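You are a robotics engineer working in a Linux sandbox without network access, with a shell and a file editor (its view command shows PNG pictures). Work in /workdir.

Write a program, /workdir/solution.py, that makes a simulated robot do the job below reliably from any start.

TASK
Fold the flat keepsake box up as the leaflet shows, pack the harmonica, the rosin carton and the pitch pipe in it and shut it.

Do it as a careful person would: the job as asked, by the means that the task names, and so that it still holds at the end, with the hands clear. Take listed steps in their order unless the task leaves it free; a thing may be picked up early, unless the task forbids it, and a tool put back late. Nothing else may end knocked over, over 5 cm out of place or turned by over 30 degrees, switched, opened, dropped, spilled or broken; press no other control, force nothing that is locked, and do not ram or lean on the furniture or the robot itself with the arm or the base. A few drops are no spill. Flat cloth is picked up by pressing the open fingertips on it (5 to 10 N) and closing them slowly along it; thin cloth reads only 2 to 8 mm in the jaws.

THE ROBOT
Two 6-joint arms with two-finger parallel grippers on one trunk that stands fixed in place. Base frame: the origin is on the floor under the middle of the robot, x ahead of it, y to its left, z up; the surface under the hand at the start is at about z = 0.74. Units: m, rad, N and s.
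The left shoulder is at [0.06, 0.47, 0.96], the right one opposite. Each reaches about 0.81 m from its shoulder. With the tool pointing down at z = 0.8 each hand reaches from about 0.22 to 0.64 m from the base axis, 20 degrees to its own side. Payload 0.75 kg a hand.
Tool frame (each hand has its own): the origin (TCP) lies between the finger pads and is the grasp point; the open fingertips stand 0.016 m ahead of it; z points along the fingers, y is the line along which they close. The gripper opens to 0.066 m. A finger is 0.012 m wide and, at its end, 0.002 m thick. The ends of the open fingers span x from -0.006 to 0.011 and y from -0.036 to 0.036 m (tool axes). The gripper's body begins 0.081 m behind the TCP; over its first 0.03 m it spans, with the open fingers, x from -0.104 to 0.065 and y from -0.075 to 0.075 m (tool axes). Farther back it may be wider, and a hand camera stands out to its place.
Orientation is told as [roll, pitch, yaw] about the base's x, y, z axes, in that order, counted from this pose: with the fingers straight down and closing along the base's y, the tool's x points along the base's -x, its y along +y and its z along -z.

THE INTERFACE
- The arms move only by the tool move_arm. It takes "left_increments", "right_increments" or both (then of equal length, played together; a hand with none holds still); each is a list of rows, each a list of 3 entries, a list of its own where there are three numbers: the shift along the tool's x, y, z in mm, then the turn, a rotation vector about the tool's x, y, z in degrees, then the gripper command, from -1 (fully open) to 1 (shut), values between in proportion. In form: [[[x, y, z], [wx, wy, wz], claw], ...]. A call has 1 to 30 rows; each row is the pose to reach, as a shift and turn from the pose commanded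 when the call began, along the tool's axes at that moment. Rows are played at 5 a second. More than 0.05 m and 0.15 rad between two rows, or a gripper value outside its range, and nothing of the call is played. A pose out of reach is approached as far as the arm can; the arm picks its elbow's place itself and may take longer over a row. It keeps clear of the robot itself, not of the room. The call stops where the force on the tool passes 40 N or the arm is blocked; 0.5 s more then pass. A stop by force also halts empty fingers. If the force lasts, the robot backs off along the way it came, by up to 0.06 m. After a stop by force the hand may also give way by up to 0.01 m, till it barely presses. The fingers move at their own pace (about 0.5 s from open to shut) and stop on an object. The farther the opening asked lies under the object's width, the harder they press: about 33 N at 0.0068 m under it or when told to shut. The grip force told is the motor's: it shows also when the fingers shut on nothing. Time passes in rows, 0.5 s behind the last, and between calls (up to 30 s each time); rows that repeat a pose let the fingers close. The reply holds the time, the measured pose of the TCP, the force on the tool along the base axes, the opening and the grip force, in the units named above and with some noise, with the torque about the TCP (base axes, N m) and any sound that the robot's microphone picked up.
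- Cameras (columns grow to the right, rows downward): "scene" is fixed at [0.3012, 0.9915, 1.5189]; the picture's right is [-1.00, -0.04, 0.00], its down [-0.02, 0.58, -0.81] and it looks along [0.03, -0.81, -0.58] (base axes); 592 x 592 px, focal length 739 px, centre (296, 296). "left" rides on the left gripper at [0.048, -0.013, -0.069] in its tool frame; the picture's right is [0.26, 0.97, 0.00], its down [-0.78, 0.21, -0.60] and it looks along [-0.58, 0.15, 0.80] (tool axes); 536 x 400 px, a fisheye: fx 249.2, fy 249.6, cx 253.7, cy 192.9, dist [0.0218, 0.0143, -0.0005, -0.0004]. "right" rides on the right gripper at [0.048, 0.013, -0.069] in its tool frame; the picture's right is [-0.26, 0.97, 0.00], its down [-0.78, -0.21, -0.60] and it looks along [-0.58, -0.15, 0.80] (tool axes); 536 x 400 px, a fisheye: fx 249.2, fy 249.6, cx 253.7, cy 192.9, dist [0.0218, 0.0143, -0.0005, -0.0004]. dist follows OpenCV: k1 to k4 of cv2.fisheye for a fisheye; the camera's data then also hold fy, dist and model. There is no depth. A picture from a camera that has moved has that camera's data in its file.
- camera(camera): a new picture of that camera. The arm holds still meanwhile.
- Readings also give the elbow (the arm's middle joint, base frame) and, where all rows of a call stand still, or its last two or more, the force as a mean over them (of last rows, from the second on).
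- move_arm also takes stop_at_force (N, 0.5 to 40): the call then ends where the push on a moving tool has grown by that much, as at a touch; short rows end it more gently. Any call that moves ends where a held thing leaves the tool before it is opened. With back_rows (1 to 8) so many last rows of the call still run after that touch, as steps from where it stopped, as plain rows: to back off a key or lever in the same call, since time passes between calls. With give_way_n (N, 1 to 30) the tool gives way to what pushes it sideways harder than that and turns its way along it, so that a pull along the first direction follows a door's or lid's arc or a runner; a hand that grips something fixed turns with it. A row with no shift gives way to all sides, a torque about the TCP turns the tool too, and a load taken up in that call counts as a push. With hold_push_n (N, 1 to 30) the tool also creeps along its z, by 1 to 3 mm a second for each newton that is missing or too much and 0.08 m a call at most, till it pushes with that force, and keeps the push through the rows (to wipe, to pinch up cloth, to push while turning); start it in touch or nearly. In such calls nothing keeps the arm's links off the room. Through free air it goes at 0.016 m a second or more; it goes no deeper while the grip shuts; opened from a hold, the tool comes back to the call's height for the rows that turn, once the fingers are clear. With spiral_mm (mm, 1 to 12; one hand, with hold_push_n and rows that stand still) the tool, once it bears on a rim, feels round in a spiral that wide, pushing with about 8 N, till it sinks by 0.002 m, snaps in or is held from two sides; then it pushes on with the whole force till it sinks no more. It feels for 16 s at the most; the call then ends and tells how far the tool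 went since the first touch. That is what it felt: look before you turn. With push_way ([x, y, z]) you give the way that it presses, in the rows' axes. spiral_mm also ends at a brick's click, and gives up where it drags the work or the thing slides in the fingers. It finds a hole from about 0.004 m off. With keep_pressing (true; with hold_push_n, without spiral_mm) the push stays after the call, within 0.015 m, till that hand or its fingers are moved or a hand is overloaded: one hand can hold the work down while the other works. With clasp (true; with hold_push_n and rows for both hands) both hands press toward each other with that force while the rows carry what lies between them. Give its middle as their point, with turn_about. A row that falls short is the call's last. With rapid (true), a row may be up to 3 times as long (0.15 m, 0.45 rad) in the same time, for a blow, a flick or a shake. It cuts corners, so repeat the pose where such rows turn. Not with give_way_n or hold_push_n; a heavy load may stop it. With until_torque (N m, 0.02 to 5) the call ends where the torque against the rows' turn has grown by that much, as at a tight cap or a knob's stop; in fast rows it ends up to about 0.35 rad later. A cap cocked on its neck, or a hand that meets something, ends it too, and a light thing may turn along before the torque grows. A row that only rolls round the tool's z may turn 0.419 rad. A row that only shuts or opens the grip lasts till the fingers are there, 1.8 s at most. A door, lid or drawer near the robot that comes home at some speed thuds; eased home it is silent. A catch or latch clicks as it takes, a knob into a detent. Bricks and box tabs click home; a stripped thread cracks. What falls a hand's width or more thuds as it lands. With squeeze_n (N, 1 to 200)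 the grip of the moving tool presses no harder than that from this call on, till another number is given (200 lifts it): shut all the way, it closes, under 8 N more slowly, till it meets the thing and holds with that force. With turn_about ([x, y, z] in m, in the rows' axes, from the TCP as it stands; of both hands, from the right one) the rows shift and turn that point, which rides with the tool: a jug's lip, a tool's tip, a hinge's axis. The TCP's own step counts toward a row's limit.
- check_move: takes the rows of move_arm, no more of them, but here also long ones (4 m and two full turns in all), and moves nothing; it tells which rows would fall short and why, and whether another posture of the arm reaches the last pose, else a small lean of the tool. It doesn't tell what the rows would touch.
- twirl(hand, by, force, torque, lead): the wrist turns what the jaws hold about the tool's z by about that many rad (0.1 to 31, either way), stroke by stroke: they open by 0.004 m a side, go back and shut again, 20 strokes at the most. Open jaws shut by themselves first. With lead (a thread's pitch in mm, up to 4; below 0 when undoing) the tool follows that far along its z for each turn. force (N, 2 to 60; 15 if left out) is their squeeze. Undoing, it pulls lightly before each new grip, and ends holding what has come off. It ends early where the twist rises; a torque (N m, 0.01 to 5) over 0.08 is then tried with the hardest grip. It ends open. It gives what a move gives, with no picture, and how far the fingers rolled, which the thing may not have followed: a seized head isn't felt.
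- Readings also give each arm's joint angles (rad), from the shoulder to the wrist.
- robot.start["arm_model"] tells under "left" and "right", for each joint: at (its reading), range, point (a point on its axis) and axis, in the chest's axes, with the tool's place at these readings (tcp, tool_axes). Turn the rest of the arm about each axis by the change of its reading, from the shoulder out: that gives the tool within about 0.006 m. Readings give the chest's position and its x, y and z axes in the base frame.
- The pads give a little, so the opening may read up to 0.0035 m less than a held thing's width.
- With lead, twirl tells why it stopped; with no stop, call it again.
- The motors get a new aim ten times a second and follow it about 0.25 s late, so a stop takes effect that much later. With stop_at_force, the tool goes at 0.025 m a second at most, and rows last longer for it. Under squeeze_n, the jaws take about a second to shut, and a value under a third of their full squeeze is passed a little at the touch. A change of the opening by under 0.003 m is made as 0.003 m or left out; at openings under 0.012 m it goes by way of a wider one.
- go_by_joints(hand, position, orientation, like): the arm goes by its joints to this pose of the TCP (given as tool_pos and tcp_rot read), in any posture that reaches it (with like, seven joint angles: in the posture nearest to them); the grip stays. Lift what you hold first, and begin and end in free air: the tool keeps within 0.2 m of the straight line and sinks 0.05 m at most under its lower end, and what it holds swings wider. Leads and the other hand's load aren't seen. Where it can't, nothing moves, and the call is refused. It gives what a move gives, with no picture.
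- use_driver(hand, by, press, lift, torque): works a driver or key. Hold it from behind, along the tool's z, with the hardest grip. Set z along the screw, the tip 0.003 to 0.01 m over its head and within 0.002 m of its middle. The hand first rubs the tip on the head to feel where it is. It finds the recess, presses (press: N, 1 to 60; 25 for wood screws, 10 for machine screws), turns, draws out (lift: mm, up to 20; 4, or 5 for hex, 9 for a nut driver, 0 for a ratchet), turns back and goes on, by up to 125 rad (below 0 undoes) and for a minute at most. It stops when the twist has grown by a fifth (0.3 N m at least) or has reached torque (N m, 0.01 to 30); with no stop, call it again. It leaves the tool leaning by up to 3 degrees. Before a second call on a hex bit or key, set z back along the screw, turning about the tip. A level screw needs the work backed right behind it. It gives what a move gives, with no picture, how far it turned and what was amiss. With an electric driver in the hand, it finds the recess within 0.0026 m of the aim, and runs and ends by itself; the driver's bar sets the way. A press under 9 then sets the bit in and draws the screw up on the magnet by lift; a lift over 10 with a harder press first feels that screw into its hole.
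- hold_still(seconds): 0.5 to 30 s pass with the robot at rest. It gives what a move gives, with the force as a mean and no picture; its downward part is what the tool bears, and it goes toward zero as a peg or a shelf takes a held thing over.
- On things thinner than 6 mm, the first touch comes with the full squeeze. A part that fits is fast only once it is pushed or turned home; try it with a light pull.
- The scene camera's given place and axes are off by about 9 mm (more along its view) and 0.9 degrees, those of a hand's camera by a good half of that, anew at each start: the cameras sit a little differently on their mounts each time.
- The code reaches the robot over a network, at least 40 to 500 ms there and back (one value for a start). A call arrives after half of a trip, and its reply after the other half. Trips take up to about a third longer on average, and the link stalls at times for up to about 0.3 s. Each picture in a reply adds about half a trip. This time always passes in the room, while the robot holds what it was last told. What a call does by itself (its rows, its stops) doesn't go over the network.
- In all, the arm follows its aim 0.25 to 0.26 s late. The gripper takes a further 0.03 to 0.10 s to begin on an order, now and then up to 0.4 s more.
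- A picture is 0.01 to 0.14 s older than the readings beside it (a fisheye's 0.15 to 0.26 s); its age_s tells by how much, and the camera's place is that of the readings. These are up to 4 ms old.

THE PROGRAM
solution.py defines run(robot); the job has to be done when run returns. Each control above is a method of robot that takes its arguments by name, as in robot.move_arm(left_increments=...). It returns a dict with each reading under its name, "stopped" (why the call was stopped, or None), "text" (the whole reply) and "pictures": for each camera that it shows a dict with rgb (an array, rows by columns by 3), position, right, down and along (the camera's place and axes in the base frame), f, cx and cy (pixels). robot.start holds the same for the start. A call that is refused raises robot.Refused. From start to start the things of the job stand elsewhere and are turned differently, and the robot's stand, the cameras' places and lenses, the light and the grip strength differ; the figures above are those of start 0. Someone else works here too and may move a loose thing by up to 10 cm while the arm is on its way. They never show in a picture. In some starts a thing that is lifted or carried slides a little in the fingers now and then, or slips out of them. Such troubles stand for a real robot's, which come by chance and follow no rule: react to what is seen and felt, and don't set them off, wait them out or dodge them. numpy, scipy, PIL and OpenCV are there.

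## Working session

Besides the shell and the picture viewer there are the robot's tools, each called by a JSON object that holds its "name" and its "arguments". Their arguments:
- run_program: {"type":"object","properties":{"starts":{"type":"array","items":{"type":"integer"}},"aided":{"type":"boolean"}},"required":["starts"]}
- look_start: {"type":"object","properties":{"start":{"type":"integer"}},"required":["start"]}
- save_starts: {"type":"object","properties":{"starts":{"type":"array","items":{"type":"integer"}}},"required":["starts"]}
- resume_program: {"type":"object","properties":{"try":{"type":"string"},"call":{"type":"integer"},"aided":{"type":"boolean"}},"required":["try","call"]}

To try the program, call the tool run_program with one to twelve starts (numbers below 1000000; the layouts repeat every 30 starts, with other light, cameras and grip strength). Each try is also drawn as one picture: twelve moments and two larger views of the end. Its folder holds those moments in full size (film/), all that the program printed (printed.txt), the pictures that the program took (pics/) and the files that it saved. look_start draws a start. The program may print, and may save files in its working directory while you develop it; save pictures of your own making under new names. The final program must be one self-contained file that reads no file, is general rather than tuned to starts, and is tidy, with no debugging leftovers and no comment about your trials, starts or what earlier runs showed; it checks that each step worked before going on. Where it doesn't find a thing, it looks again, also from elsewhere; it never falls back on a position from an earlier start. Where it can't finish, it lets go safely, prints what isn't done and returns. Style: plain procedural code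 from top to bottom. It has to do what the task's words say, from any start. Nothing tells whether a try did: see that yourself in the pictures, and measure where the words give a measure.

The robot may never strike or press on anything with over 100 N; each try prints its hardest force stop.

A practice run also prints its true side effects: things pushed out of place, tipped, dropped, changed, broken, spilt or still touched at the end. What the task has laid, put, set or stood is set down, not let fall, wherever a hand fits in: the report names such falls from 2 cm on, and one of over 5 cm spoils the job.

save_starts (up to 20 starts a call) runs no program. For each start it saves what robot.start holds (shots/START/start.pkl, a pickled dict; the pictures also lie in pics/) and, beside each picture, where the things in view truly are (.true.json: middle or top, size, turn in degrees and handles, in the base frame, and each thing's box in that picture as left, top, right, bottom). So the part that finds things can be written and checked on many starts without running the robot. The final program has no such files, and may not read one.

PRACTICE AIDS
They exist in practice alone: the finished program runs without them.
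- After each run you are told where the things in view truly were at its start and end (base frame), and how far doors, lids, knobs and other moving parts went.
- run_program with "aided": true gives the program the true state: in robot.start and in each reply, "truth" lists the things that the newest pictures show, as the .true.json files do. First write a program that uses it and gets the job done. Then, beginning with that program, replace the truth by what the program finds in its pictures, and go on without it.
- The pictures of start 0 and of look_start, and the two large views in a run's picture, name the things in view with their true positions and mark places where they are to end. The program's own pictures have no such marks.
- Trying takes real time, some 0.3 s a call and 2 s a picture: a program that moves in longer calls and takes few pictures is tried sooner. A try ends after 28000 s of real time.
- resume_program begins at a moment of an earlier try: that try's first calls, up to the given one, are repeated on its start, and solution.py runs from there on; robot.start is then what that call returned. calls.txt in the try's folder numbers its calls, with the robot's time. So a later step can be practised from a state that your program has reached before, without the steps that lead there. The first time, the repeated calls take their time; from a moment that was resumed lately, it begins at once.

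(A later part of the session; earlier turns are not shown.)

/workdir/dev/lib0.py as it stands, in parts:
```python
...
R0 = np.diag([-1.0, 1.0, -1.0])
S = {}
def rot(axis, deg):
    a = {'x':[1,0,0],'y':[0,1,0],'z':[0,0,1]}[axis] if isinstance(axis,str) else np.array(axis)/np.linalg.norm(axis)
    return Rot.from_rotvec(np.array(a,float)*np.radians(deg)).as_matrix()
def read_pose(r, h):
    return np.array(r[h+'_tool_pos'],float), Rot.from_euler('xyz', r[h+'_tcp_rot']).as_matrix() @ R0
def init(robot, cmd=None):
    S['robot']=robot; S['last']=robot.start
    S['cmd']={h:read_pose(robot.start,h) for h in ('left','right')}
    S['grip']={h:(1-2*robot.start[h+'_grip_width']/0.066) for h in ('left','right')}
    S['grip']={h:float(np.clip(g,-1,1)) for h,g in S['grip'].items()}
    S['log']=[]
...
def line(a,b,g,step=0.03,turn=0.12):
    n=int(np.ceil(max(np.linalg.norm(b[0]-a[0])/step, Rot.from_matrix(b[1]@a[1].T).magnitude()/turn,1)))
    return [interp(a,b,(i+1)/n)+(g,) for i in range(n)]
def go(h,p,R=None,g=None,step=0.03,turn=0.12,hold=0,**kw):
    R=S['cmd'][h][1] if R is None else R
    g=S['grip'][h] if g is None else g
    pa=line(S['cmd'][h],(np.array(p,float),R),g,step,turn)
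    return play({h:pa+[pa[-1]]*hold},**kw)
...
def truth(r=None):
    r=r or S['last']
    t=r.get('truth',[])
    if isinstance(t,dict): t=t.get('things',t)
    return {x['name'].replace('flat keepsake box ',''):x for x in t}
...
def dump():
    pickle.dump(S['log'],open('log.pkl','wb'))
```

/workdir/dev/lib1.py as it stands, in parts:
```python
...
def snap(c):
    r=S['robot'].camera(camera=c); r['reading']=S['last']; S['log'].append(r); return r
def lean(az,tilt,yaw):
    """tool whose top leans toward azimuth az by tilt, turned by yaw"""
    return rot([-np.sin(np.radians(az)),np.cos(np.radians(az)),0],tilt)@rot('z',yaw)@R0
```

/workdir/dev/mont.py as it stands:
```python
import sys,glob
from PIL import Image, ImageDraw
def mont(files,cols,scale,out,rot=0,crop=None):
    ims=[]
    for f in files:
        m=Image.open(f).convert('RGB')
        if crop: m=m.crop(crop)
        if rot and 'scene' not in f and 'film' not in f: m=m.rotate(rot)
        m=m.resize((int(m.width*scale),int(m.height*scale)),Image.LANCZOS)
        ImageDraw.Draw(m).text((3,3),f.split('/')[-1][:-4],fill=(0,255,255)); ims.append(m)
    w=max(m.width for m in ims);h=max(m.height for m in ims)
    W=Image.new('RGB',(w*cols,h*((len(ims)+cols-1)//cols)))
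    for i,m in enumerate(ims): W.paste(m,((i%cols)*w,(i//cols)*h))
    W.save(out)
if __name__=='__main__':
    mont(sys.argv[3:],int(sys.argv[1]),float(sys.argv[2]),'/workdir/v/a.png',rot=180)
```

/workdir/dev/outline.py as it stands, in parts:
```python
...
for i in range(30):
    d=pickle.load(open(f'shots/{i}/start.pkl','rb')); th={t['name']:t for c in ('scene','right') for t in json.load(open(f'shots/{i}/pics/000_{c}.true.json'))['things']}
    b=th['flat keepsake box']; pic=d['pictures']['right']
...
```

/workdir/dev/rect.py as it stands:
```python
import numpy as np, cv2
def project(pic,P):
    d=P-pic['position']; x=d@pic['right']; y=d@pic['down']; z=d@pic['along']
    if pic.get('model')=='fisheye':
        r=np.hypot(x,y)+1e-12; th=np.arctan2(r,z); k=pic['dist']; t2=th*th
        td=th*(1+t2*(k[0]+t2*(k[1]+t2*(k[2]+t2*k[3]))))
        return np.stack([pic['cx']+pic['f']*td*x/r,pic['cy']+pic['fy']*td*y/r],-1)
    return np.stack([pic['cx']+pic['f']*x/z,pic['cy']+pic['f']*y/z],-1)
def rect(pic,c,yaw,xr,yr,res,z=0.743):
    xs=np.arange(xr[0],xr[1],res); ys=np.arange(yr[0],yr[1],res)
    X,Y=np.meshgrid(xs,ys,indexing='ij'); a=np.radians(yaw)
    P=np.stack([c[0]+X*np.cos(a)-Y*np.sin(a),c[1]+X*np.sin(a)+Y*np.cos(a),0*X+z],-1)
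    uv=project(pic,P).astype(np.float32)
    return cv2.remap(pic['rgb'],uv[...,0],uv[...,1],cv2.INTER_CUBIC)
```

View /workdir/v/a.png

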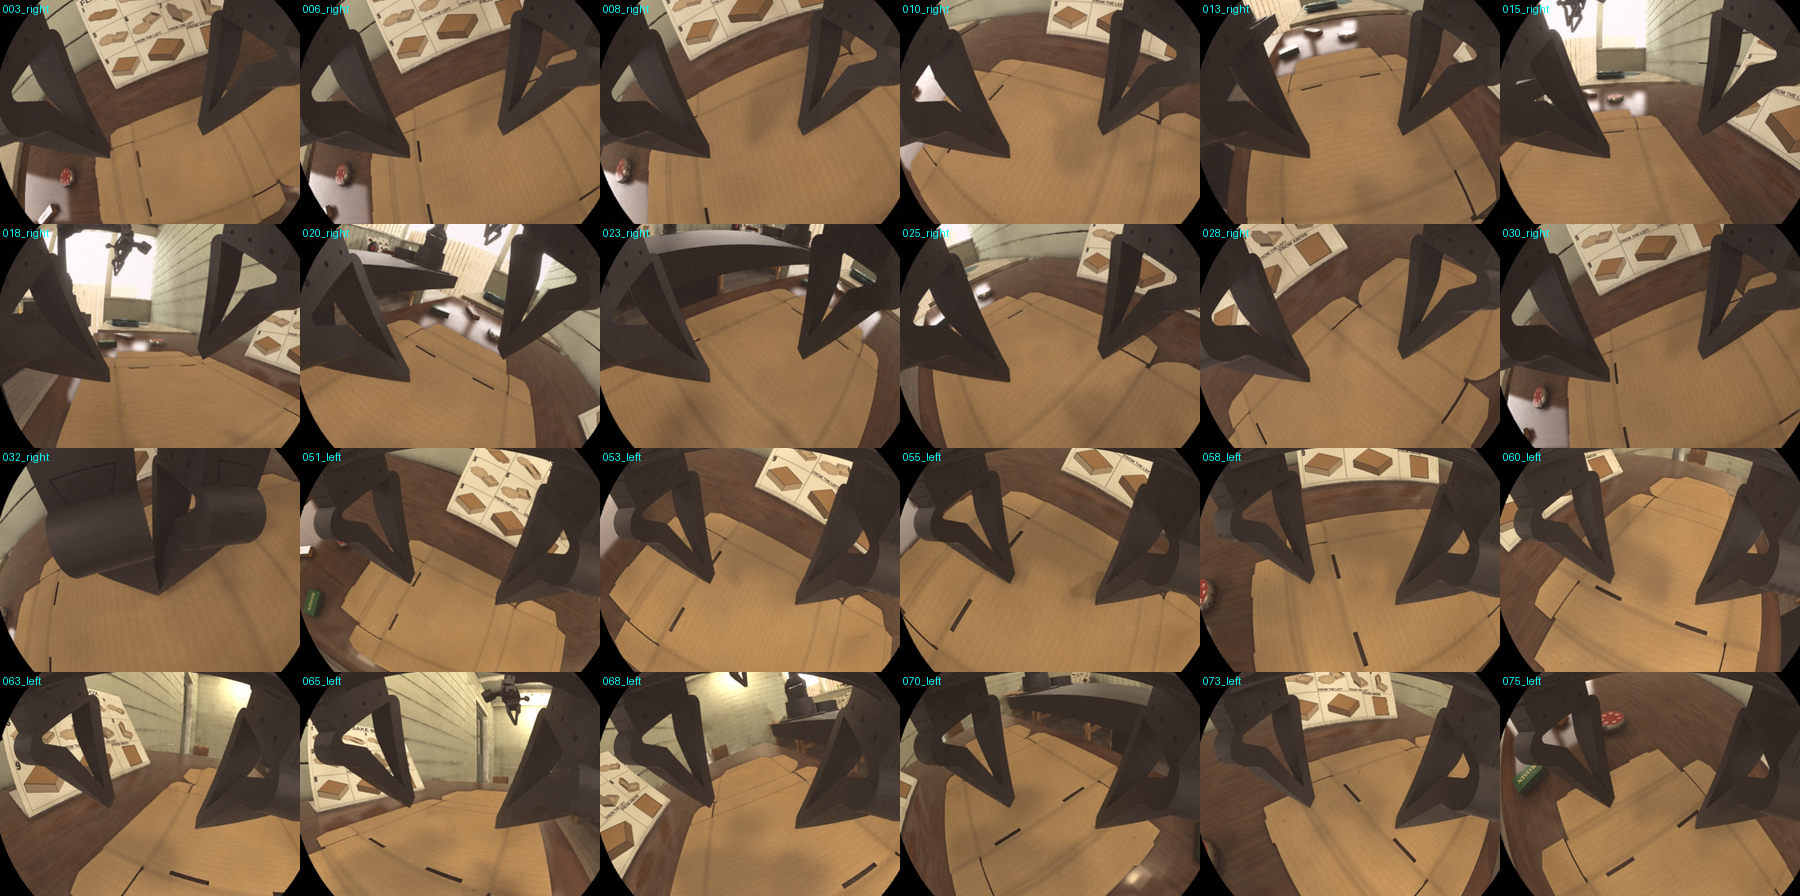

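```bash
cd /workdir; cat > dev/e3.py <<'EOF'
def run(robot):
    init(robot)
    b=truth()['flat keepsake box']; c=np.array(b['centre']); th=b['yaw']-180; c[2]=0.74
    B=lambda u,v,z: c+rot('z',th)@[u,v,z]
    rng=np.random.default_rng(1); rec=[]
    S['log'].append(robot.start)
    for h,sg in (('right',-1),('left',1)):
        if h=='right': go('left',[0.3,0.35,1.0],R0)
        else: go('right',[0.3,-0.35,1.0],R0)
        go(h,B(0.0,sg*0.03,0.05),lean(sg*90,15 if h=='right' else 25,-sg*90),hold=1)
        for g in (-1,-0.5,0,0.5,1,-1):
            go(h,S['cmd'][h][0],g=g,hold=3); snap(h)
        for i in range(22):
            u,v,z=rng.uniform(-0.1,0.08),rng.uniform(0.0,0.2),rng.uniform(0.09,0.2)
            if h=='right': v+=rng.uniform(-0.03,0.1)
            az,tl,yw=rng.uniform(60,170),rng.uniform(0,35),rng.uniform(-150,30)
            if v<0.08: tl=max(tl,18); az=110+0.3*(az-110)
            go(h,B(u,sg*v+0.03*(h=='left'),z),lean(sg*az,tl,sg*yw),hold=1); r=snap(h); r['cmd']=S['cmd'][h]
            for k in range(3):
                go(h,S['cmd'][h][0]+rng.normal(0,0.012,3),Rot.from_rotvec(rng.normal(0,0.04,3)).as_matrix()@S['cmd'][h][1],hold=1); rec.append((h,S['cmd'][h],S['last']))
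    dump(); pickle.dump(rec,open('rec.pkl','wb'))
EOF
cat dev/lib0.py dev/lib1.py dev/e3.py > solution.py
```

```text
(no output)
```

{"name": "run_program", "arguments": {"starts": [19,16], "aided": true}}

```text
start 19: the program ran to its end; ended at 341 s after 248 calls; force stops 0; side effects: none; picture: runs/006_start19/film.png
truly, at the start (base frame, m): flat keepsake box middle [0.386, -0.026, 0.741], turned 179.0 degrees; harmonica middle [0.341, 0.387, 0.749], turned -59.0 degrees; flat keepsake box inside top [0.386, -0.027, 0.743], turned 179.0 degrees; rosin carton middle [0.276, 0.246, 0.749], turned -162.0 degrees; pitch pipe middle [0.443, 0.278, 0.748], turned 76.0 degrees; flat keepsake box right side middle [0.269, -0.023, 0.741], turned to 0.0 degrees (shut 90.0, open 0.0); flat keepsake box right front ear middle [0.272, 0.1, 0.741], turned to -0.0 degrees (shut 90.0, open 0.0); flat keepsake box front wall middle [0.389, 0.097, 0.741], turned to -0.0 degrees (shut 90.0, open 0.0); flat keepsake box wall top middle [0.39, 0.125, 0.741], turned to -0.0 degrees (shut 90.0, open 0.0); flat keepsake box inner wall middle [0.39, 0.154, 0.741], turned to 0.0 degrees (shut 90.0, open 0.0); flat keepsake box right back ear middle [0.266, -0.144, 0.741], turned to 0.0 degrees (shut 90.0, open 0.0); flat keepsake box back wall middle [0.383, -0.148, 0.741], turned to -0.0 degrees (shut 90.0, open 0.0); flat keepsake box left side middle [0.503, -0.029, 0.741], turned to 0.0 degrees (shut 90.0, open 0.0); flat keepsake box left front ear middle [0.506, 0.094, 0.741], turned to -0.0 degrees (shut 90.0, open 0.0); flat keepsake box left back ear middle [0.5, -0.15, 0.741], turned to 0.0 degrees (shut 90.0, open 0.0); flat keepsake box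 right lid wing middle [0.272, -0.265, 0.741], turned to 0.0 degrees (shut 90.0, open 0.0)
truly, at the end (base frame, m): flat keepsake box middle [0.386, -0.026, 0.741], turned 179.0 degrees; harmonica middle [0.341, 0.387, 0.749], turned -59.0 degrees; flat keepsake box inside top [0.386, -0.027, 0.743], turned 179.0 degrees; rosin carton middle [0.276, 0.246, 0.749], turned -162.0 degrees; pitch pipe middle [0.443, 0.278, 0.748], turned 76.0 degrees; flat keepsake box right side middle [0.269, -0.023, 0.741], turned to 0.0 degrees (shut 90.0, open 0.0); flat keepsake box right front ear middle [0.272, 0.1, 0.741], turned to -0.0 degrees (shut 90.0, open 0.0); flat keepsake box front wall middle [0.389, 0.097, 0.741], turned to -0.0 degrees (shut 90.0, open 0.0); flat keepsake box wall top middle [0.39, 0.125, 0.741], turned to -0.0 degrees (shut 90.0, open 0.0); flat keepsake box right back ear middle [0.266, -0.144, 0.741], turned to 0.0 degrees (shut 90.0, open 0.0); flat keepsake box inner wall middle [0.39, 0.154, 0.741], turned to 0.0 degrees (shut 90.0, open 0.0); flat keepsake box back wall middle [0.383, -0.148, 0.741], turned to -0.0 degrees (shut 90.0, open 0.0); flat keepsake box right lid wing middle [0.272, -0.265, 0.741], turned to 0.0 degrees (shut 90.0, open 0.0); flat keepsake box lid flap middle [0.377, -0.377, 0.741], turned to 0.0 degrees (shut 90.0, open 0.0); flat keepsake box left side middle [0.503, -0.029, 0.741], turned to 0.0 degrees (shut 90.0, open 0.0); flat keepsake box left front ear middle [0.506, 0.094, 0.741], turned to -0.0 degrees (shut 90.0, open 0.0)
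truly, parts that move: flat keepsake box right side turns from 90 (shut) to 0 (open) degrees: 0 at the start, 0 to 0 on the way, 0 at the end; flat keepsake box right front ear turns from 90 (shut) to 0 (open) degrees: -0 at the start, -0 to -0 on the way, -0 at the end; flat keepsake box front wall turns from 90 (shut) to 0 (open) degrees: -0 at the start, -0 to -0 on the way, -0 at the end; flat keepsake box wall top turns from 90 (shut) to 0 (open) degrees: -0 at the start, -0 to -0 on the way, -0 at the end; flat keepsake box inner wall turns from 90 (shut) to 0 (open) degrees: 0 at the start, 0 to 0 on the way, 0 at the end; flat keepsake box right back ear turns from 90 (shut) to 0 (open) degrees: 0 at the start, 0 to 0 on the way, 0 at the end; flat keepsake box back wall turns from 90 (shut) to 0 (open) degrees: -0 at the start, -0 to -0 on the way, -0 at the end; flat keepsake box left side turns from 90 (shut) to 0 (open) degrees: 0 at the start, 0 to 0 on the way, 0 at the end

start 16: the program ran to its end; ended at 327 s after 248 calls; force stops 0; side effects: none; picture: runs/006_start16/film.png
truly, at the start (base frame, m): flat keepsake box middle [0.344, -0.028, 0.741], turned -164.0 degrees; harmonica middle [0.583, 0.277, 0.749], turned -21.0 degrees; flat keepsake box inside top [0.345, -0.029, 0.743], turned -164.0 degrees; rosin carton middle [0.47, 0.331, 0.749], turned 22.0 degrees; pitch pipe middle [0.325, 0.271, 0.748], turned -123.0 degrees; flat keepsake box right side middle [0.231, -0.059, 0.741], turned to 0.0 degrees (shut 90.0, open 0.0); flat keepsake box right front ear middle [0.198, 0.059, 0.741], turned to -0.0 degrees (shut 90.0, open 0.0); flat keepsake box front wall middle [0.311, 0.09, 0.741], turned to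 -0.0 degrees (shut 90.0, open 0.0); flat keepsake box right back ear middle [0.264, -0.177, 0.741], turned to 0.0 degrees (shut 90.0, open 0.0); flat keepsake box back wall middle [0.377, -0.145, 0.741], turned to -0.0 degrees (shut 90.0, open 0.0); flat keepsake box wall top middle [0.303, 0.118, 0.741], turned to -0.0 degrees (shut 90.0, open 0.0); flat keepsake box left side middle [0.457, 0.004, 0.741], turned to 0.0 degrees (shut 90.0, open 0.0); flat keepsake box inner wall middle [0.295, 0.145, 0.741], turned to 0.0 degrees (shut 90.0, open 0.0); flat keepsake box left front ear middle [0.423, 0.122, 0.741], turned to -0.0 degrees (shut 90.0, open 0.0); flat keepsake box left back ear middle [0.49, -0.113, 0.741], turned to 0.0 degrees (shut 90.0, open 0.0); flat keepsake box lid middle [0.409, -0.258, 0.741], turned to 0.0 degrees (shut 90.0, open 0.0)
truly, at the end (base frame, m): flat keepsake box middle [0.344, -0.028, 0.741], turned -164.0 degrees; harmonica middle [0.583, 0.277, 0.749], turned -21.0 degrees; flat keepsake box inside top [0.345, -0.029, 0.743], turned -164.0 degrees; rosin carton middle [0.47, 0.331, 0.749], turned 22.0 degrees; pitch pipe middle [0.325, 0.271, 0.748], turned -123.0 degrees; flat keepsake box right side middle [0.231, -0.059, 0.741], turned to 0.0 degrees (shut 90.0, open 0.0); flat keepsake box right front ear middle [0.198, 0.059, 0.741], turned to -0.0 degrees (shut 90.0, open 0.0); flat keepsake box front wall middle [0.311, 0.09, 0.741], turned to -0.0 degrees (shut 90.0, open 0.0); flat keepsake box wall top middle [0.303, 0.118, 0.741], turned to -0.0 degrees (shut 90.0, open 0.0); flat keepsake box inner wall middle [0.295, 0.145, 0.741], turned to 0.0 degrees (shut 90.0, open 0.0); flat keepsake box right back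 ear middle [0.264, -0.177, 0.741], turned to 0.0 degrees (shut 90.0, open 0.0); flat keepsake box back wall middle [0.377, -0.145, 0.741], turned to -0.0 degrees (shut 90.0, open 0.0); flat keepsake box right lid wing middle [0.307, -0.29, 0.741], turned to 0.0 degrees (shut 90.0, open 0.0); flat keepsake box left side middle [0.457, 0.004, 0.741], turned to 0.0 degrees (shut 90.0, open 0.0); flat keepsake box left front ear middle [0.423, 0.122, 0.741], turned to -0.0 degrees (shut 90.0, open 0.0); flat keepsake box lid flap middle [0.439, -0.366, 0.741], turned to 0.0 degrees (shut 90.0, open 0.0)
truly, parts that move: flat keepsake box right side turns from 90 (shut) to 0 (open) degrees: 0 at the start, 0 to 0 on the way, 0 at the end; flat keepsake box right front ear turns from 90 (shut) to 0 (open) degrees: -0 at the start, -0 to -0 on the way, -0 at the end; flat keepsake box front wall turns from 90 (shut) to 0 (open) degrees: -0 at the start, -0 to -0 on the way, -0 at the end; flat keepsake box right back ear turns from 90 (shut) to 0 (open) degrees: 0 at the start, 0 to 0 on the way, 0 at the end; flat keepsake box back wall turns from 90 (shut) to 0 (open) degrees: -0 at the start, -0 to -0 on the way, -0 at the end; flat keepsake box wall top turns from 90 (shut) to 0 (open) degrees: -0 at the start, -0 to -0 on the way, -0 at the end; flat keepsake box left side turns from 90 (shut) to 0 (open) degrees: 0 at the start, 0 to 0 on the way, 0 at the end; flat keepsake box inner wall turns from 90 (shut) to 0 (open) degrees: 0 at the start, 0 to 0 on the way, 0 at the end
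```

```bash
cd /workdir; cat > dev/kin.py <<'EOF'
import numpy as np
from scipy.spatial.transform import Rotation as Rot
J=[0,1,3,4,5,6]
def rv(w):
    t=np.linalg.norm(w)
    if t<1e-12: return np.eye(3)
    k=w/t; K=np.array([[0,-k[2],k[1]],[k[2],0,-k[0]],[-k[1],k[0],0]]); return np.eye(3)+np.sin(t)*K+(1-np.cos(t))*K@K
def model(start,h):
    m=start['arm_model'][h]; o=np.array([0,0,0.96])
    ax=np.array(m['axis'])[J]; ax/=np.linalg.norm(ax,axis=1)[:,None]
    return dict(at=np.array(m['at'])[J],pt=np.array(m['point'])[J]+o,ax=ax,tcp=np.array(m['tcp'])+o,R=Rot.from_matrix(np.array(m['tool_axes']).T).as_matrix(),rng=np.array(m['range'])[J])
def fk(m,q):
    R=np.eye(3); t=np.zeros(3); A=[];P=[]
    for i in range(6):
        A.append(R@m['ax'][i]); P.append(R@m['pt'][i]+t)
        Ri=rv(m['ax'][i]*(q[i]-m['at'][i])); t=t+R@(m['pt'][i]-Ri@m['pt'][i]); R=R@Ri
    p=R@m['tcp']+t; A=np.array(A);P=np.array(P)
    return p,R@m['R'],np.vstack([np.cross(A,p-P).T,A.T])
def ik(m,p,R,q):
    q=np.array(q,float)
    for i in range(30):
        pp,RR,Jc=fk(m,q); e=np.r_[p-pp,Rot.from_matrix(R@RR.T).as_rotvec()]
        if np.abs(e).max()<1e-6: break
        q+=np.clip(np.linalg.solve(Jc.T@Jc+1e-6*np.eye(6),Jc.T@e),-0.3,0.3)
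    return q
EOF
cat > /tmp/t.py <<'EOF'
import sys,pickle; sys.path.insert(0,'dev')
from kin import *
np.set_printoptions(suppress=True,precision=1,linewidth=200)
R0=np.diag([-1.,1,-1])
for s in (19,16):
    st=pickle.load(open(f'runs/006_start{s}/log.pkl','rb'))[0]; rec=pickle.load(open(f'runs/006_start{s}/rec.pkl','rb'))
    for hh in ('right','left'):
        m=model(st,hh); D=[];prev=None;E=[];T=[]
        for k,(h,cmd,r) in enumerate([x for x in rec if x[0]==hh]):
            q=np.array(r[h+'_joint angles'])[J]; p,R,Jc=fk(m,q); E.append(p-r[h+'_tool_pos'])
            qc=ik(m,*cmd,q)
            if k%3: D.append(np.r_[(qc-prev)*1000,(q-qc)*1000]); T.append(Jc.T@np.r_[r[h+'_ft_force'],r[h+'_wrist_torque']])
            prev=qc
        D=np.array(D);T=np.array(T); print(s,hh,'fk err',np.abs(E).max(0)*1000)
        for j in range(6):
            a=D[D[:,j]>45,6+j]; b=D[D[:,j]<-45,6+j]
            print('  j',j,'up %.1f +- %.1f (%d)'%(a.mean(),a.std(),len(a)),'down %.1f +- %.1f (%d)'%(b.mean(),b.std(),len(b)),'tau/err %.1f %.2f'%tuple(np.polyfit(D[:,6+j]/1000,T[:,j],1)), 'range',D[:,6+j].min().round(1),D[:,6+j].max().round(1))
EOF
python3 /tmp/t.py 2>/dev/null; python3 dev/mont.py 3 1.1 $(ls runs/006_start19/pics/*right.png | sed -n '2p;4p;6p') $(ls runs/006_start19/pics/*left.png | sed -n '2p;4p;6p')
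```

```text
19 right fk err [0.7 0.6 1.3]
  j 0 up -3.6 +- 4.2 (5) down 0.4 +- 1.0 (2) tau/err 43.1 0.21 range -10.9 4.6
  j 1 up -13.6 +- 4.2 (10) down 11.4 +- 2.6 (7) tau/err 32.8 0.53 range -20.0 16.9
  j 2 up 0.4 +- 2.7 (9) down 14.5 +- 3.3 (11) tau/err 306.7 -2.10 range -5.5 19.4
  j 3 up 16.2 +- 4.9 (8) down 17.1 +- 12.1 (15) tau/err 1.8 -0.06 range 3.6 58.8
  j 4 up -7.6 +- 4.5 (9) down -1.1 +- 4.5 (5) tau/err -81.7 -0.46 range -12.9 6.2
  j 5 up -17.6 +- 13.8 (15) down -7.9 +- 6.6 (8) tau/err -0.2 -0.00 range -62.5 0.9
19 left fk err [0.8 0.7 0.9]
  j 0 up -2.1 +- 2.4 (6) down -2.1 +- 0.0 (1) tau/err 21.4 0.06 range -5.6 6.0
  j 1 up -2.5 +- 2.9 (5) down 20.4 +- 2.9 (5) tau/err 46.8 -0.05 range -6.4 32.5
  j 2 up -5.7 +- 5.0 (15) down 6.8 +- 3.2 (12) tau/err 270.0 -0.15 range -13.4 13.6
  j 3 up -20.4 +- 10.7 (13) down -10.9 +- 5.4 (12) tau/err 0.5 -0.06 range -53.2 -2.2
  j 4 up -1.7 +- 2.6 (8) down 5.5 +- 4.3 (12) tau/err -104.9 0.16 range -6.1 13.7
  j 5 up 3.6 +- 7.2 (16) down 12.3 +- 10.9 (10) tau/err -2.0 0.00 range -6.3 43.2
16 right fk err [0.7 0.6 0.8]
  j 0 up -2.7 +- 2.1 (4) down 4.5 +- 0.2 (2) tau/err 59.7 0.06 range -6.0 6.8
  j 1 up -11.1 +- 3.5 (11) down 12.6 +- 4.2 (7) tau/err 40.8 0.49 range -16.0 18.6
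  j 2 up -5.2 +- 4.0 (9) down 11.0 +- 3.2 (11) tau/err 297.2 -1.12 range -11.6 17.5
  j 3 up 7.6 +- 5.9 (8) down 10.2 +- 8.2 (15) tau/err 3.6 -0.05 range -15.3 22.7
  j 4 up -5.6 +- 3.0 (9) down 3.7 +- 8.1 (5) tau/err -76.4 -0.24 range -11.3 13.1
  j 5 up -6.8 +- 9.1 (18) down -3.3 +- 5.9 (8) tau/err -0.1 0.01 range -20.2 13.0
16 left fk err [0.7 0.6 0.8]
  j 0 up -2.2 +- 2.7 (10) down 2.2 +- 1.9 (3) tau/err 34.3 0.08 range -19.0 6.4
  j 1 up -4.3 +- 5.2 (5) down 22.2 +- 3.2 (5) tau/err 63.4 -0.22 range -14.3 32.5
  j 2 up -6.8 +- 3.1 (14) down 8.0 +- 2.7 (12) tau/err 328.2 0.13 range -13.7 12.6
  j 3 up -21.4 +- 5.3 (9) down -13.0 +- 5.9 (12) tau/err 8.3 0.08 range -43.2 -1.2
  j 4 up -3.2 +- 2.6 (11) down 7.0 +- 6.8 (14) tau/err -39.5 0.01 range -8.0 18.2
  j 5 up 3.6 +- 5.2 (17) down 11.9 +- 4.4 (8) tau/err -4.5 0.03 range -5.4 29.7
```

View /workdir/v/a.png

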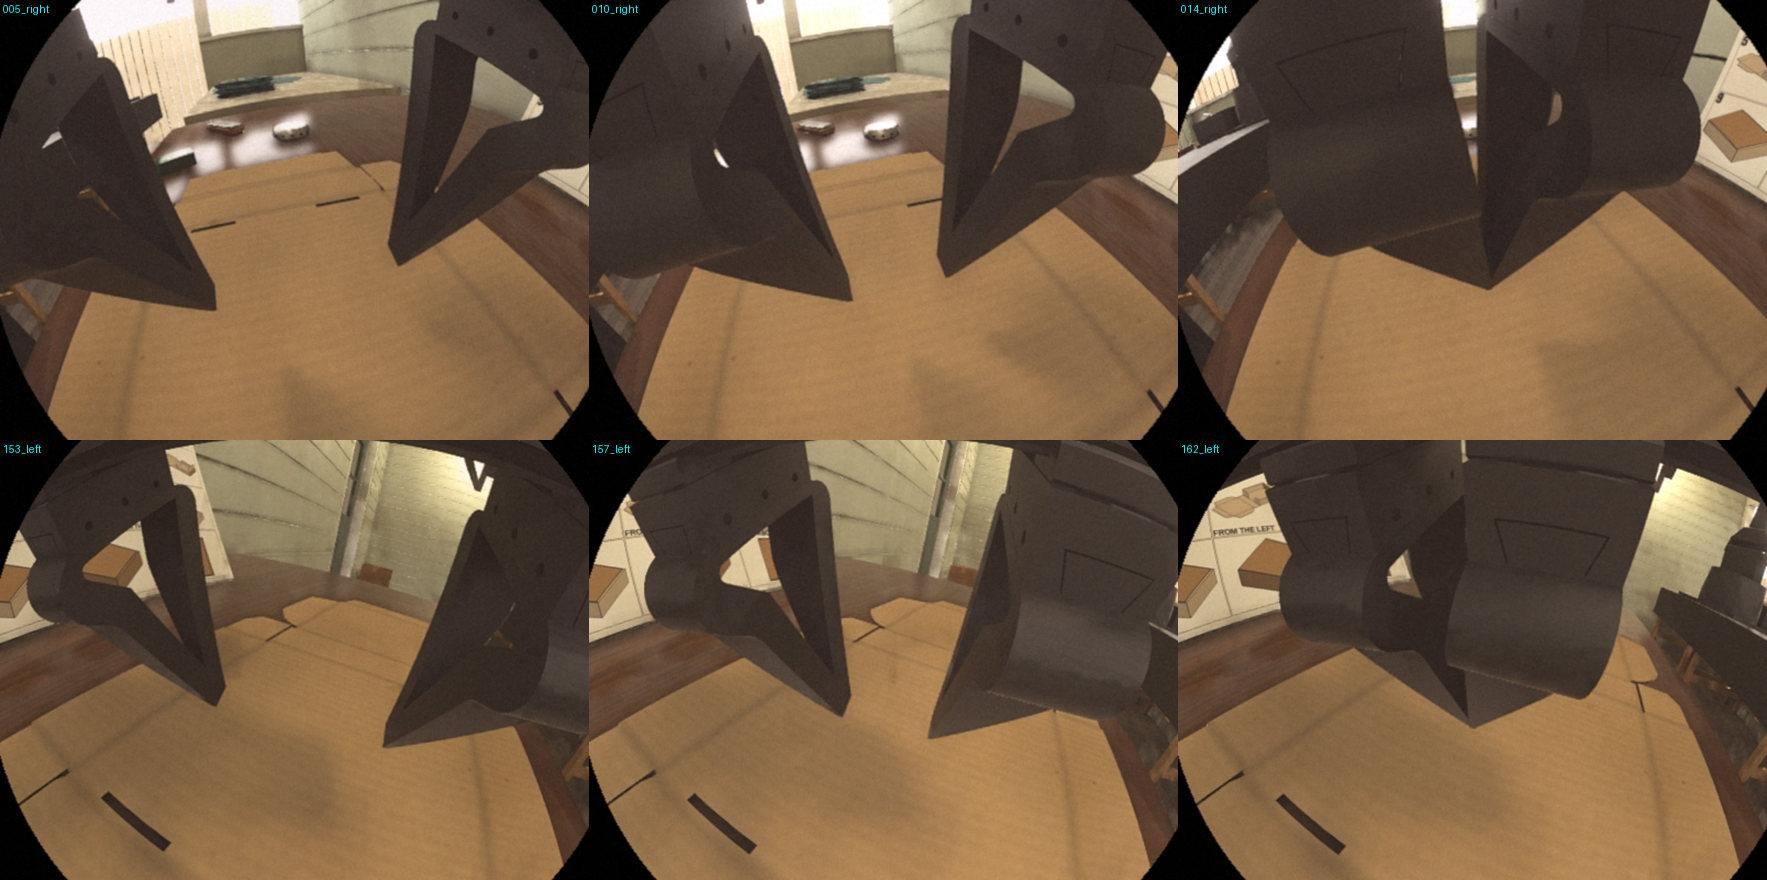

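```bash
cd /workdir; cat > /tmp/t.py <<'EOF'
import pickle,numpy as np,cv2
from PIL import Image
L=pickle.load(open('runs/006_start19/log.pkl','rb'))
print([(r['reading'][h+'_grip_width']) for r in L[1:] for h in r['pictures']][:6])
ims=[]
for i in (1,4):
    im=L[i]['pictures']['right']['rgb'].astype(float)
    im=(np.clip(im/150,0,1)**0.7*255).astype(np.uint8)[100:400,0:536]
    im=cv2.resize(im,None,fx=3,fy=3,interpolation=cv2.INTER_CUBIC)
    for x in range(0,536,50): cv2.putText(im,str(x),(x*3+1,12),0,0.45,(0,0,255)); cv2.line(im,(x*3+1,0),(x*3+1,20),(0,0,255))
    for y in range(100,400,50): cv2.putText(im,str(y),(22,(y-100)*3+5),0,0.45,(0,0,255)); cv2.line(im,(0,(y-100)*3+1),(20,(y-100)*3+1),(0,0,255))
    ims.append(im[:780])
Image.fromarray(np.vstack(ims)).save('v/a.png')
EOF
python3 /tmp/t.py
```

```text
[0.066, 0.05, 0.033, 0.017, 0.0, 0.0656]
```

View /workdir/v/a.png

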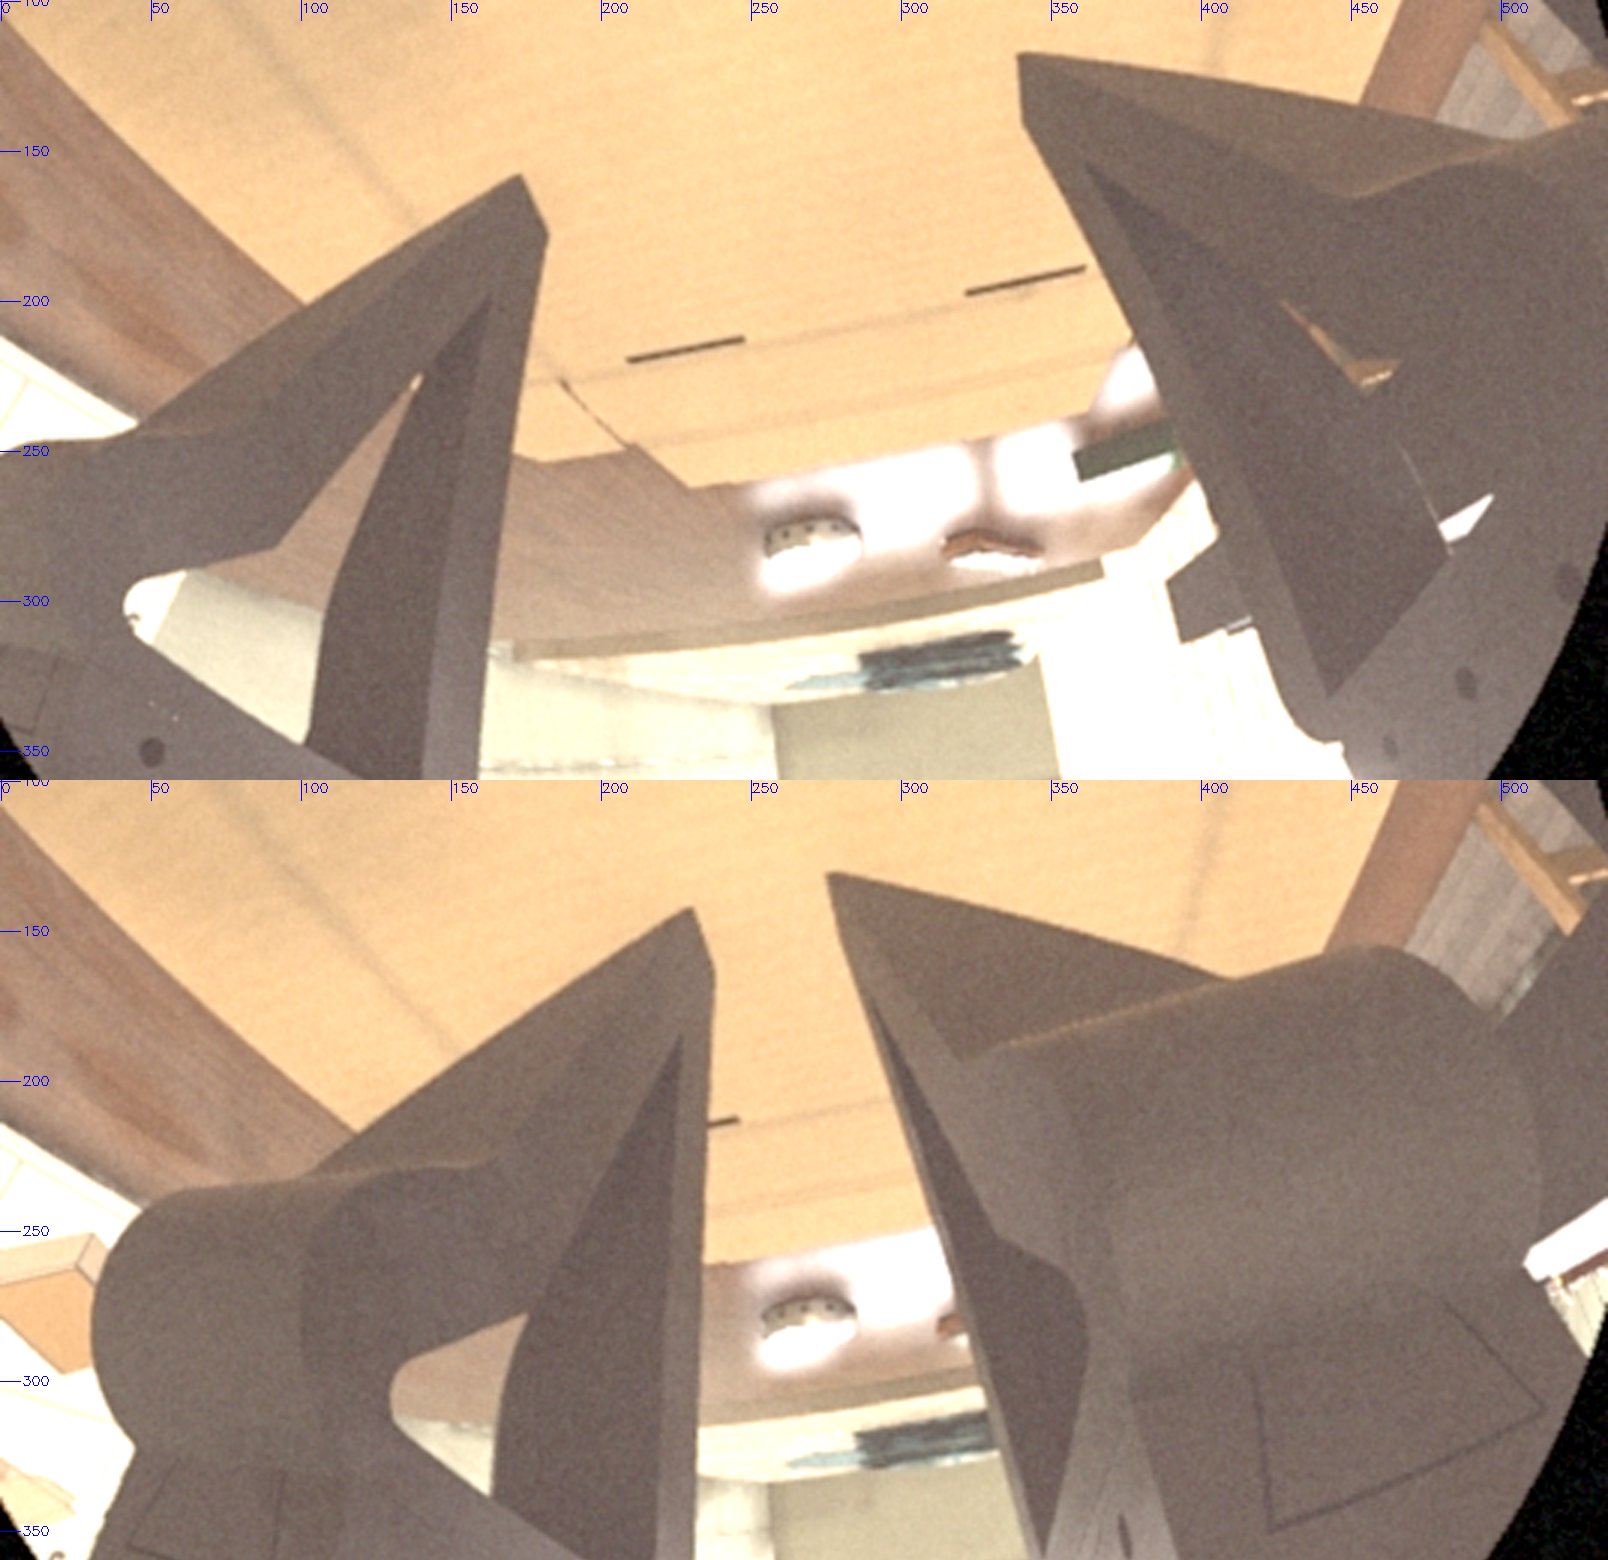

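```bash
cd /workdir; cat > dev/finger.py <<'EOF'
import pickle,sys; sys.path.insert(0,'dev')
from rect import *
from kin import *
from scipy.ndimage import map_coordinates
from scipy.optimize import least_squares
np.set_printoptions(suppress=True,precision=2,linewidth=200)
R0=np.diag([-1.,1,-1])
st=pickle.load(open('shots/0/start.pkl','rb'))
MOUNT={}
for h in ('left','right'):
    acc=[];accR=[]
    for i in range(30):
        d=pickle.load(open(f'shots/{i}/start.pkl','rb')); p=d['pictures'][h]
        R=Rot.from_euler('xyz',d[h+'_tcp_rot']).as_matrix()@R0
        acc.append(R.T@(p['position']-d[h+'_tool_pos'])); accR.append(R.T@np.c_[p['right'],p['down'],p['along']])
    print(h,np.mean(acc,0)*1000,np.std(acc,0)*1000,np.round(np.mean(accR,0).T,4).tolist(),np.std(accR,0).max(), {k:p[k] for k in ('f','fy','cx','cy')})
    MOUNT[h]=(np.mean(acc,0),np.mean(accR,0))
def cam(h,pic,x):
    R=rv(x[3:6])@MOUNT[h][1]; return dict(pic,position=MOUNT[h][0]+x[:3],right=R[:,0],down=R[:,1],along=R[:,2])
def edges(s,w):
    xa,xb,xc,xd,yd,t,yt=s
    out=[]
    for sg in (-1,1):
        A=np.array([xa,0,0.016]);A2=np.array([xa,t,0.016]);B=np.array([xb,0,0.016]);C=np.array([xc,0,-0.034]);D=np.array([xd,yd,-0.014])
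        for a,b,n,t0,t1 in ((A,B,5,0.2,0.8),(B,C,12,0.06,0.8),(A2,D,12,0.1,0.9)):
            if n==5 and w<0.06: continue
            for tt in np.linspace(t0,t1,n):
                out.append([(a+(b-a)*tt+[0,w/2+yt,0])*[1,sg,1],(a+(b-a)*(tt+0.01)+[0,w/2+yt,0])*[1,sg,1],(np.array([0.002,0.004,0.0])+[0,w/2,0])*[1,sg,1]])
    return np.array(out)
def measure(h,pic,x,s,w,win):
    E=edges(s,w); c=cam(h,pic,x); uv=project(c,E[:,0]); t=project(c,E[:,1])-uv; t/=np.linalg.norm(t,axis=1)[:,None]; n=np.c_[t[:,1],-t[:,0]]
    n*=-np.sign(((project(c,E[:,2])-uv)*n).sum(1))[:,None]
    F=cv2.GaussianBlur(pic['rgb'].astype(np.float32)[...,:2].sum(2),(0,0),0.7)
    ss=np.arange(-win-1,win+1.01,0.125); U=uv[:,None]+ss[None,:,None]*n[:,None]; v=map_coordinates(F,[U[...,1],U[...,0]],order=1,mode='nearest')
    g=v[:,16:]-v[:,:-16]; k=g.argmax(1); i=np.arange(len(k)); ok=g[i,k]>50
    wgt=np.clip(g-0.5*g[i,k][:,None],0,None); pos=(wgt*ss[8:-8]).sum(1)/(wgt.sum(1)+1e-9)
    return uv+pos[:,None]*n,n,ok
if __name__=='__main__':
    data=[]
    for s_ in (19,16):
        L=pickle.load(open(f'runs/006_start{s_}/log.pkl','rb'))[1:]
        for h in ('right','left'):
            data.append((h,[(r['pictures'][h],r['reading'][h+'_grip_width']) for r in L if h in r['pictures']][:4]))
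    s=np.array([0.008,-0.003,-0.015,0.018,0.02,0.001,0]); X=np.zeros((4,6))
    for win in (25,25,15,8,4,3,3):
        M=[[measure(h,p,X[i],s,w,win) for p,w in v] for i,(h,v) in enumerate(data)]
        def f(z):
            s=z[:7];X=z[7:].reshape(-1,6); out=[X[:,:3].ravel()/0.005,X[:,3:].ravel()/0.006]
            for i,(h,v) in enumerate(data):
                for (p,w),(m,n,ok) in zip(v,M[i]): out.append(((project(cam(h,p,X[i]),edges(s,w)[:,0])-m)*n).sum(1)[ok])
            return np.concatenate(out)
        r=least_squares(f,np.r_[s,X.ravel()],loss='cauchy',f_scale=max(win/5,0.5),x_scale=0.001); s=r.x[:7];X=r.x[7:].reshape(-1,6)
        print(win,s*1000,np.median(abs(r.fun)),len(r.fun))
    print(X[:,:3]*1000,np.degrees(X[:,3:]))
    out=[]
    for i in range(30):
        d=pickle.load(open(f'shots/{i}/start.pkl','rb')); h='right'; p=d['pictures'][h]; best=None
        for x0 in ([0,0,0],[5,0,0],[-5,0,0],[0,5,0],[0,-5,0],[0,0,5],[0,0,-5]):
            x=np.r_[np.array(x0)/1000,0,0,0]
            for win in (20,10,4,3):
                m,n,ok=measure(h,p,x,s,0.066,win)
                r=least_squares(lambda x: np.r_[((project(cam(h,p,x),edges(s,0.066)[:,0])-m)*n).sum(1)[ok],x[:3]/0.02,x[3:]/0.002],x,loss='cauchy',f_scale=max(win/5,0.5),x_scale=0.001); x=r.x
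            sc=(abs(r.fun[:-6])<0.7).sum()
            if best is None or sc>best[0]: best=(sc,x)
        if best[0]>=30: out.append(best[1][:3]*1000)
    out=np.array(out); print(len(out),out.mean(0),out.std(0),np.abs(out).max(0))
EOF
python3 dev/finger.py
```

```text
left [ 47.75 -12.66 -68.99] [1.18 0.69 1.22] [[0.2561, 0.9666, -0.0003], [-0.7757, 0.2054, -0.5968], [-0.5768, 0.1531, 0.8024]] 0.001117038564560414 {'f': 249.2, 'fy': 249.6, 'cx': 253.7, 'cy': 192.9}
right [ 47.84  12.73 -69.9 ] [0.49 0.52 0.19] [[-0.2561, 0.9667, -0.0002], [-0.7756, -0.2056, -0.5968], [-0.5769, -0.1527, 0.8024]] 0.0012562109353891592 {'f': 249.2, 'fy': 249.6, 'cx': 253.7, 'cy': 192.9}
25 [10.46 -2.07 -8.84 17.78 -0.64 -2.01  1.93] 0.7886799197707959 796
25 [11.05 -0.48 -7.36 19.67  3.14 -0.92  1.5 ] 0.6550355861773061 791
15 [10.76 -1.13 -7.93 18.67  6.13 -1.15  1.6 ] 0.2816192696084886 800
8 [10.47 -1.39 -8.29 17.66  8.66 -1.16  1.61] 0.24401842666855797 806
4 [ 9.87 -1.9  -8.8  16.83  9.63 -0.9   1.59] 0.21907378401263883 808
3 [ 9.74 -2.01 -8.83 16.67  9.74 -0.76  1.56] 0.21205224882507095 806
3 [ 9.72 -2.02 -8.89 16.65  9.72 -0.75  1.57] 0.21369484705059982 806
[[ -0.08  -4.71  -4.6 ]
 [  2.2   -1.07 -13.25]
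 [ -0.18   2.3   -3.56]
 [ -6.2    3.56  11.74]] [[-1.35 -0.27 -0.42]
 [ 1.26  0.    0.67]
 [-1.27  0.39 -0.8 ]
 [ 1.26  0.    0.15]]
18 [ 1.07  0.37 -3.56] [3.86 2.99 5.07] [ 7.84  5.86 10.57]
```

```bash
cd /workdir; sed -i 's/xa,xb,xc,xd,yd,t,yt=s/xa,xb,xc,xd,yd,t,yt,yc,yb,zb=s/; s/B=np.array(\[xb,0,0.016\]);C=np.array(\[xc,0,-0.034\])/B=np.array([xb,yb,0.016+zb]);C=np.array([xc,yc,-0.034])/; s/s=np.array(\[0.008,-0.003,-0.015,0.018,0.02,0.001,0\])/s=np.array([0.0097,-0.002,-0.009,0.0167,0.01,0.001,0,0.003,0,0])/; s/z\[:7\]/z[:10]/; s/z\[7:\]/z[10:]/; s/r.x\[:7\]/r.x[:10]/; s/r.x\[7:\]/r.x[10:]/' dev/finger.py; sed -i 's/out=\[X\[:,:3\].ravel()\/0.005,/out=[s[8:]\/0.0003,X[:,:3].ravel()\/0.005,/' dev/finger.py; python3 dev/finger.py; python3 - <<'EOF'
import pickle,numpy as np
from scipy.spatial.transform import Rotation as Rot
np.set_printoptions(suppress=True,precision=1,linewidth=200)
R0=np.diag([-1.,1,-1])
o=[]
for i in range(30):
    d=pickle.load(open(f'/workdir/shots/{i}/start.pkl','rb')); r=[]
    for h in ('left','right'):
        p=d['pictures'][h]; R=Rot.from_euler('xyz',d[h+'_tcp_rot']).as_matrix()@R0
        r+=list(R.T@(p['position']-d[h+'_tool_pos'])*1000)
    o.append(r)
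print(np.array(o).T)
EOF
```

```text
left [ 47.75 -12.66 -68.99] [1.18 0.69 1.22] [[0.2561, 0.9666, -0.0003], [-0.7757, 0.2054, -0.5968], [-0.5768, 0.1531, 0.8024]] 0.001117038564560414 {'f': 249.2, 'fy': 249.6, 'cx': 253.7, 'cy': 192.9}
right [ 47.84  12.73 -69.9 ] [0.49 0.52 0.19] [[-0.2561, 0.9667, -0.0002], [-0.7756, -0.2056, -0.5968], [-0.5769, -0.1527, 0.8024]] 0.0012562109353891592 {'f': 249.2, 'fy': 249.6, 'cx': 253.7, 'cy': 192.9}
25 [ 11.59   1.81 -13.2   18.27  13.09   2.09   0.09   4.06  -0.09  -0.43] 0.30837060052131937 790
25 [ 12.06   2.42 -15.29  18.26  14.56   1.93  -0.04   4.66  -0.08  -0.02] 0.11822503429002273 806
15 [ 11.98   2.29 -15.47  18.14  14.72   1.94  -0.03   4.78  -0.09  -0.02] 0.0997959808367494 809
8 [ 11.76   2.05 -15.79  17.92  14.75   1.96  -0.03   4.87  -0.08  -0.02] 0.08708423928014292 808
4 [ 11.36   1.61 -16.43  17.44  14.85   1.92  -0.05   4.96  -0.06  -0.01] 0.07715116236794622 805
3 [ 11.24   1.47 -16.6   17.29  14.88   1.89  -0.05   4.97  -0.06  -0.01] 0.076549354977032 803
3 [ 11.24   1.47 -16.6   17.29  14.88   1.89  -0.05   4.97  -0.06  -0.01] 0.07619787595062674 803
[[ 0.02 -2.7   0.02]
 [ 2.21 -4.34 -8.02]
 [-0.24  5.24  1.55]
 [-5.88  1.96 15.94]] [[-0.12 -0.18  0.01]
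 [-0.63 -0.    0.02]
 [ 0.64  0.46 -0.15]
 [ 0.02  0.04 -0.26]]
18 [1.38 1.23 0.97] [3.8  2.88 4.79] [ 7.84  7.32 10.3 ]
[[ 48.4  48.3  48.1  48.2  47.3  47.7  47.7  48.3  48.2  47.3  47.8  47.7  46.7  48.3  50.4  48.6  47.6  48.6  48.1  47.1  42.5  47.4  48.4  47.3  47.3  48.   47.9  48.5  46.9  48. ]
 [-12.9 -12.2 -12.  -12.1 -13.1 -11.7 -13.8 -13.2 -12.  -13.1 -13.6 -11.8 -12.7 -12.4 -12.6 -12.7 -13.3 -12.9 -13.5 -12.6 -11.1 -12.  -11.7 -13.2 -11.7 -13.6 -13.4 -13.2 -12.5 -13.3]
 [-69.3 -69.1 -69.2 -69.3 -69.4 -69.2 -69.2 -69.  -69.1 -69.1 -69.3 -69.2 -69.2 -69.1 -67.2 -69.  -69.4 -69.5 -69.1 -69.5 -62.8 -69.5 -69.2 -69.5 -69.6 -69.2 -69.2 -69.3 -69.6 -69.4]
 [ 47.4  47.4  47.3  47.4  48.1  47.8  48.1  47.8  47.8  48.1  47.8  47.6  49.3  47.2  47.9  46.9  47.9  47.4  48.   48.5  48.2  48.7  47.8  47.9  48.2  47.9  47.7  47.3  48.4  47.3]
 [ 13.2  12.4  12.2  12.5  13.   12.   13.3  13.5  11.9  12.9  13.3  12.2  12.9  12.9  12.4  12.7  13.3  13.1  13.4  12.7  12.4  11.7  11.9  13.   12.   13.3  13.   13.   12.6  13.3]
 [-69.8 -70.3 -69.7 -70.  -70.  -69.9 -70.2 -69.7 -69.9 -70.1 -70.2 -69.8 -69.4 -69.9 -69.8 -69.8 -69.9 -69.9 -69.9 -70.1 -69.8 -69.9 -69.8 -69.6 -69.7 -70.1 -69.9 -70.  -70.2 -69.8]]
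```

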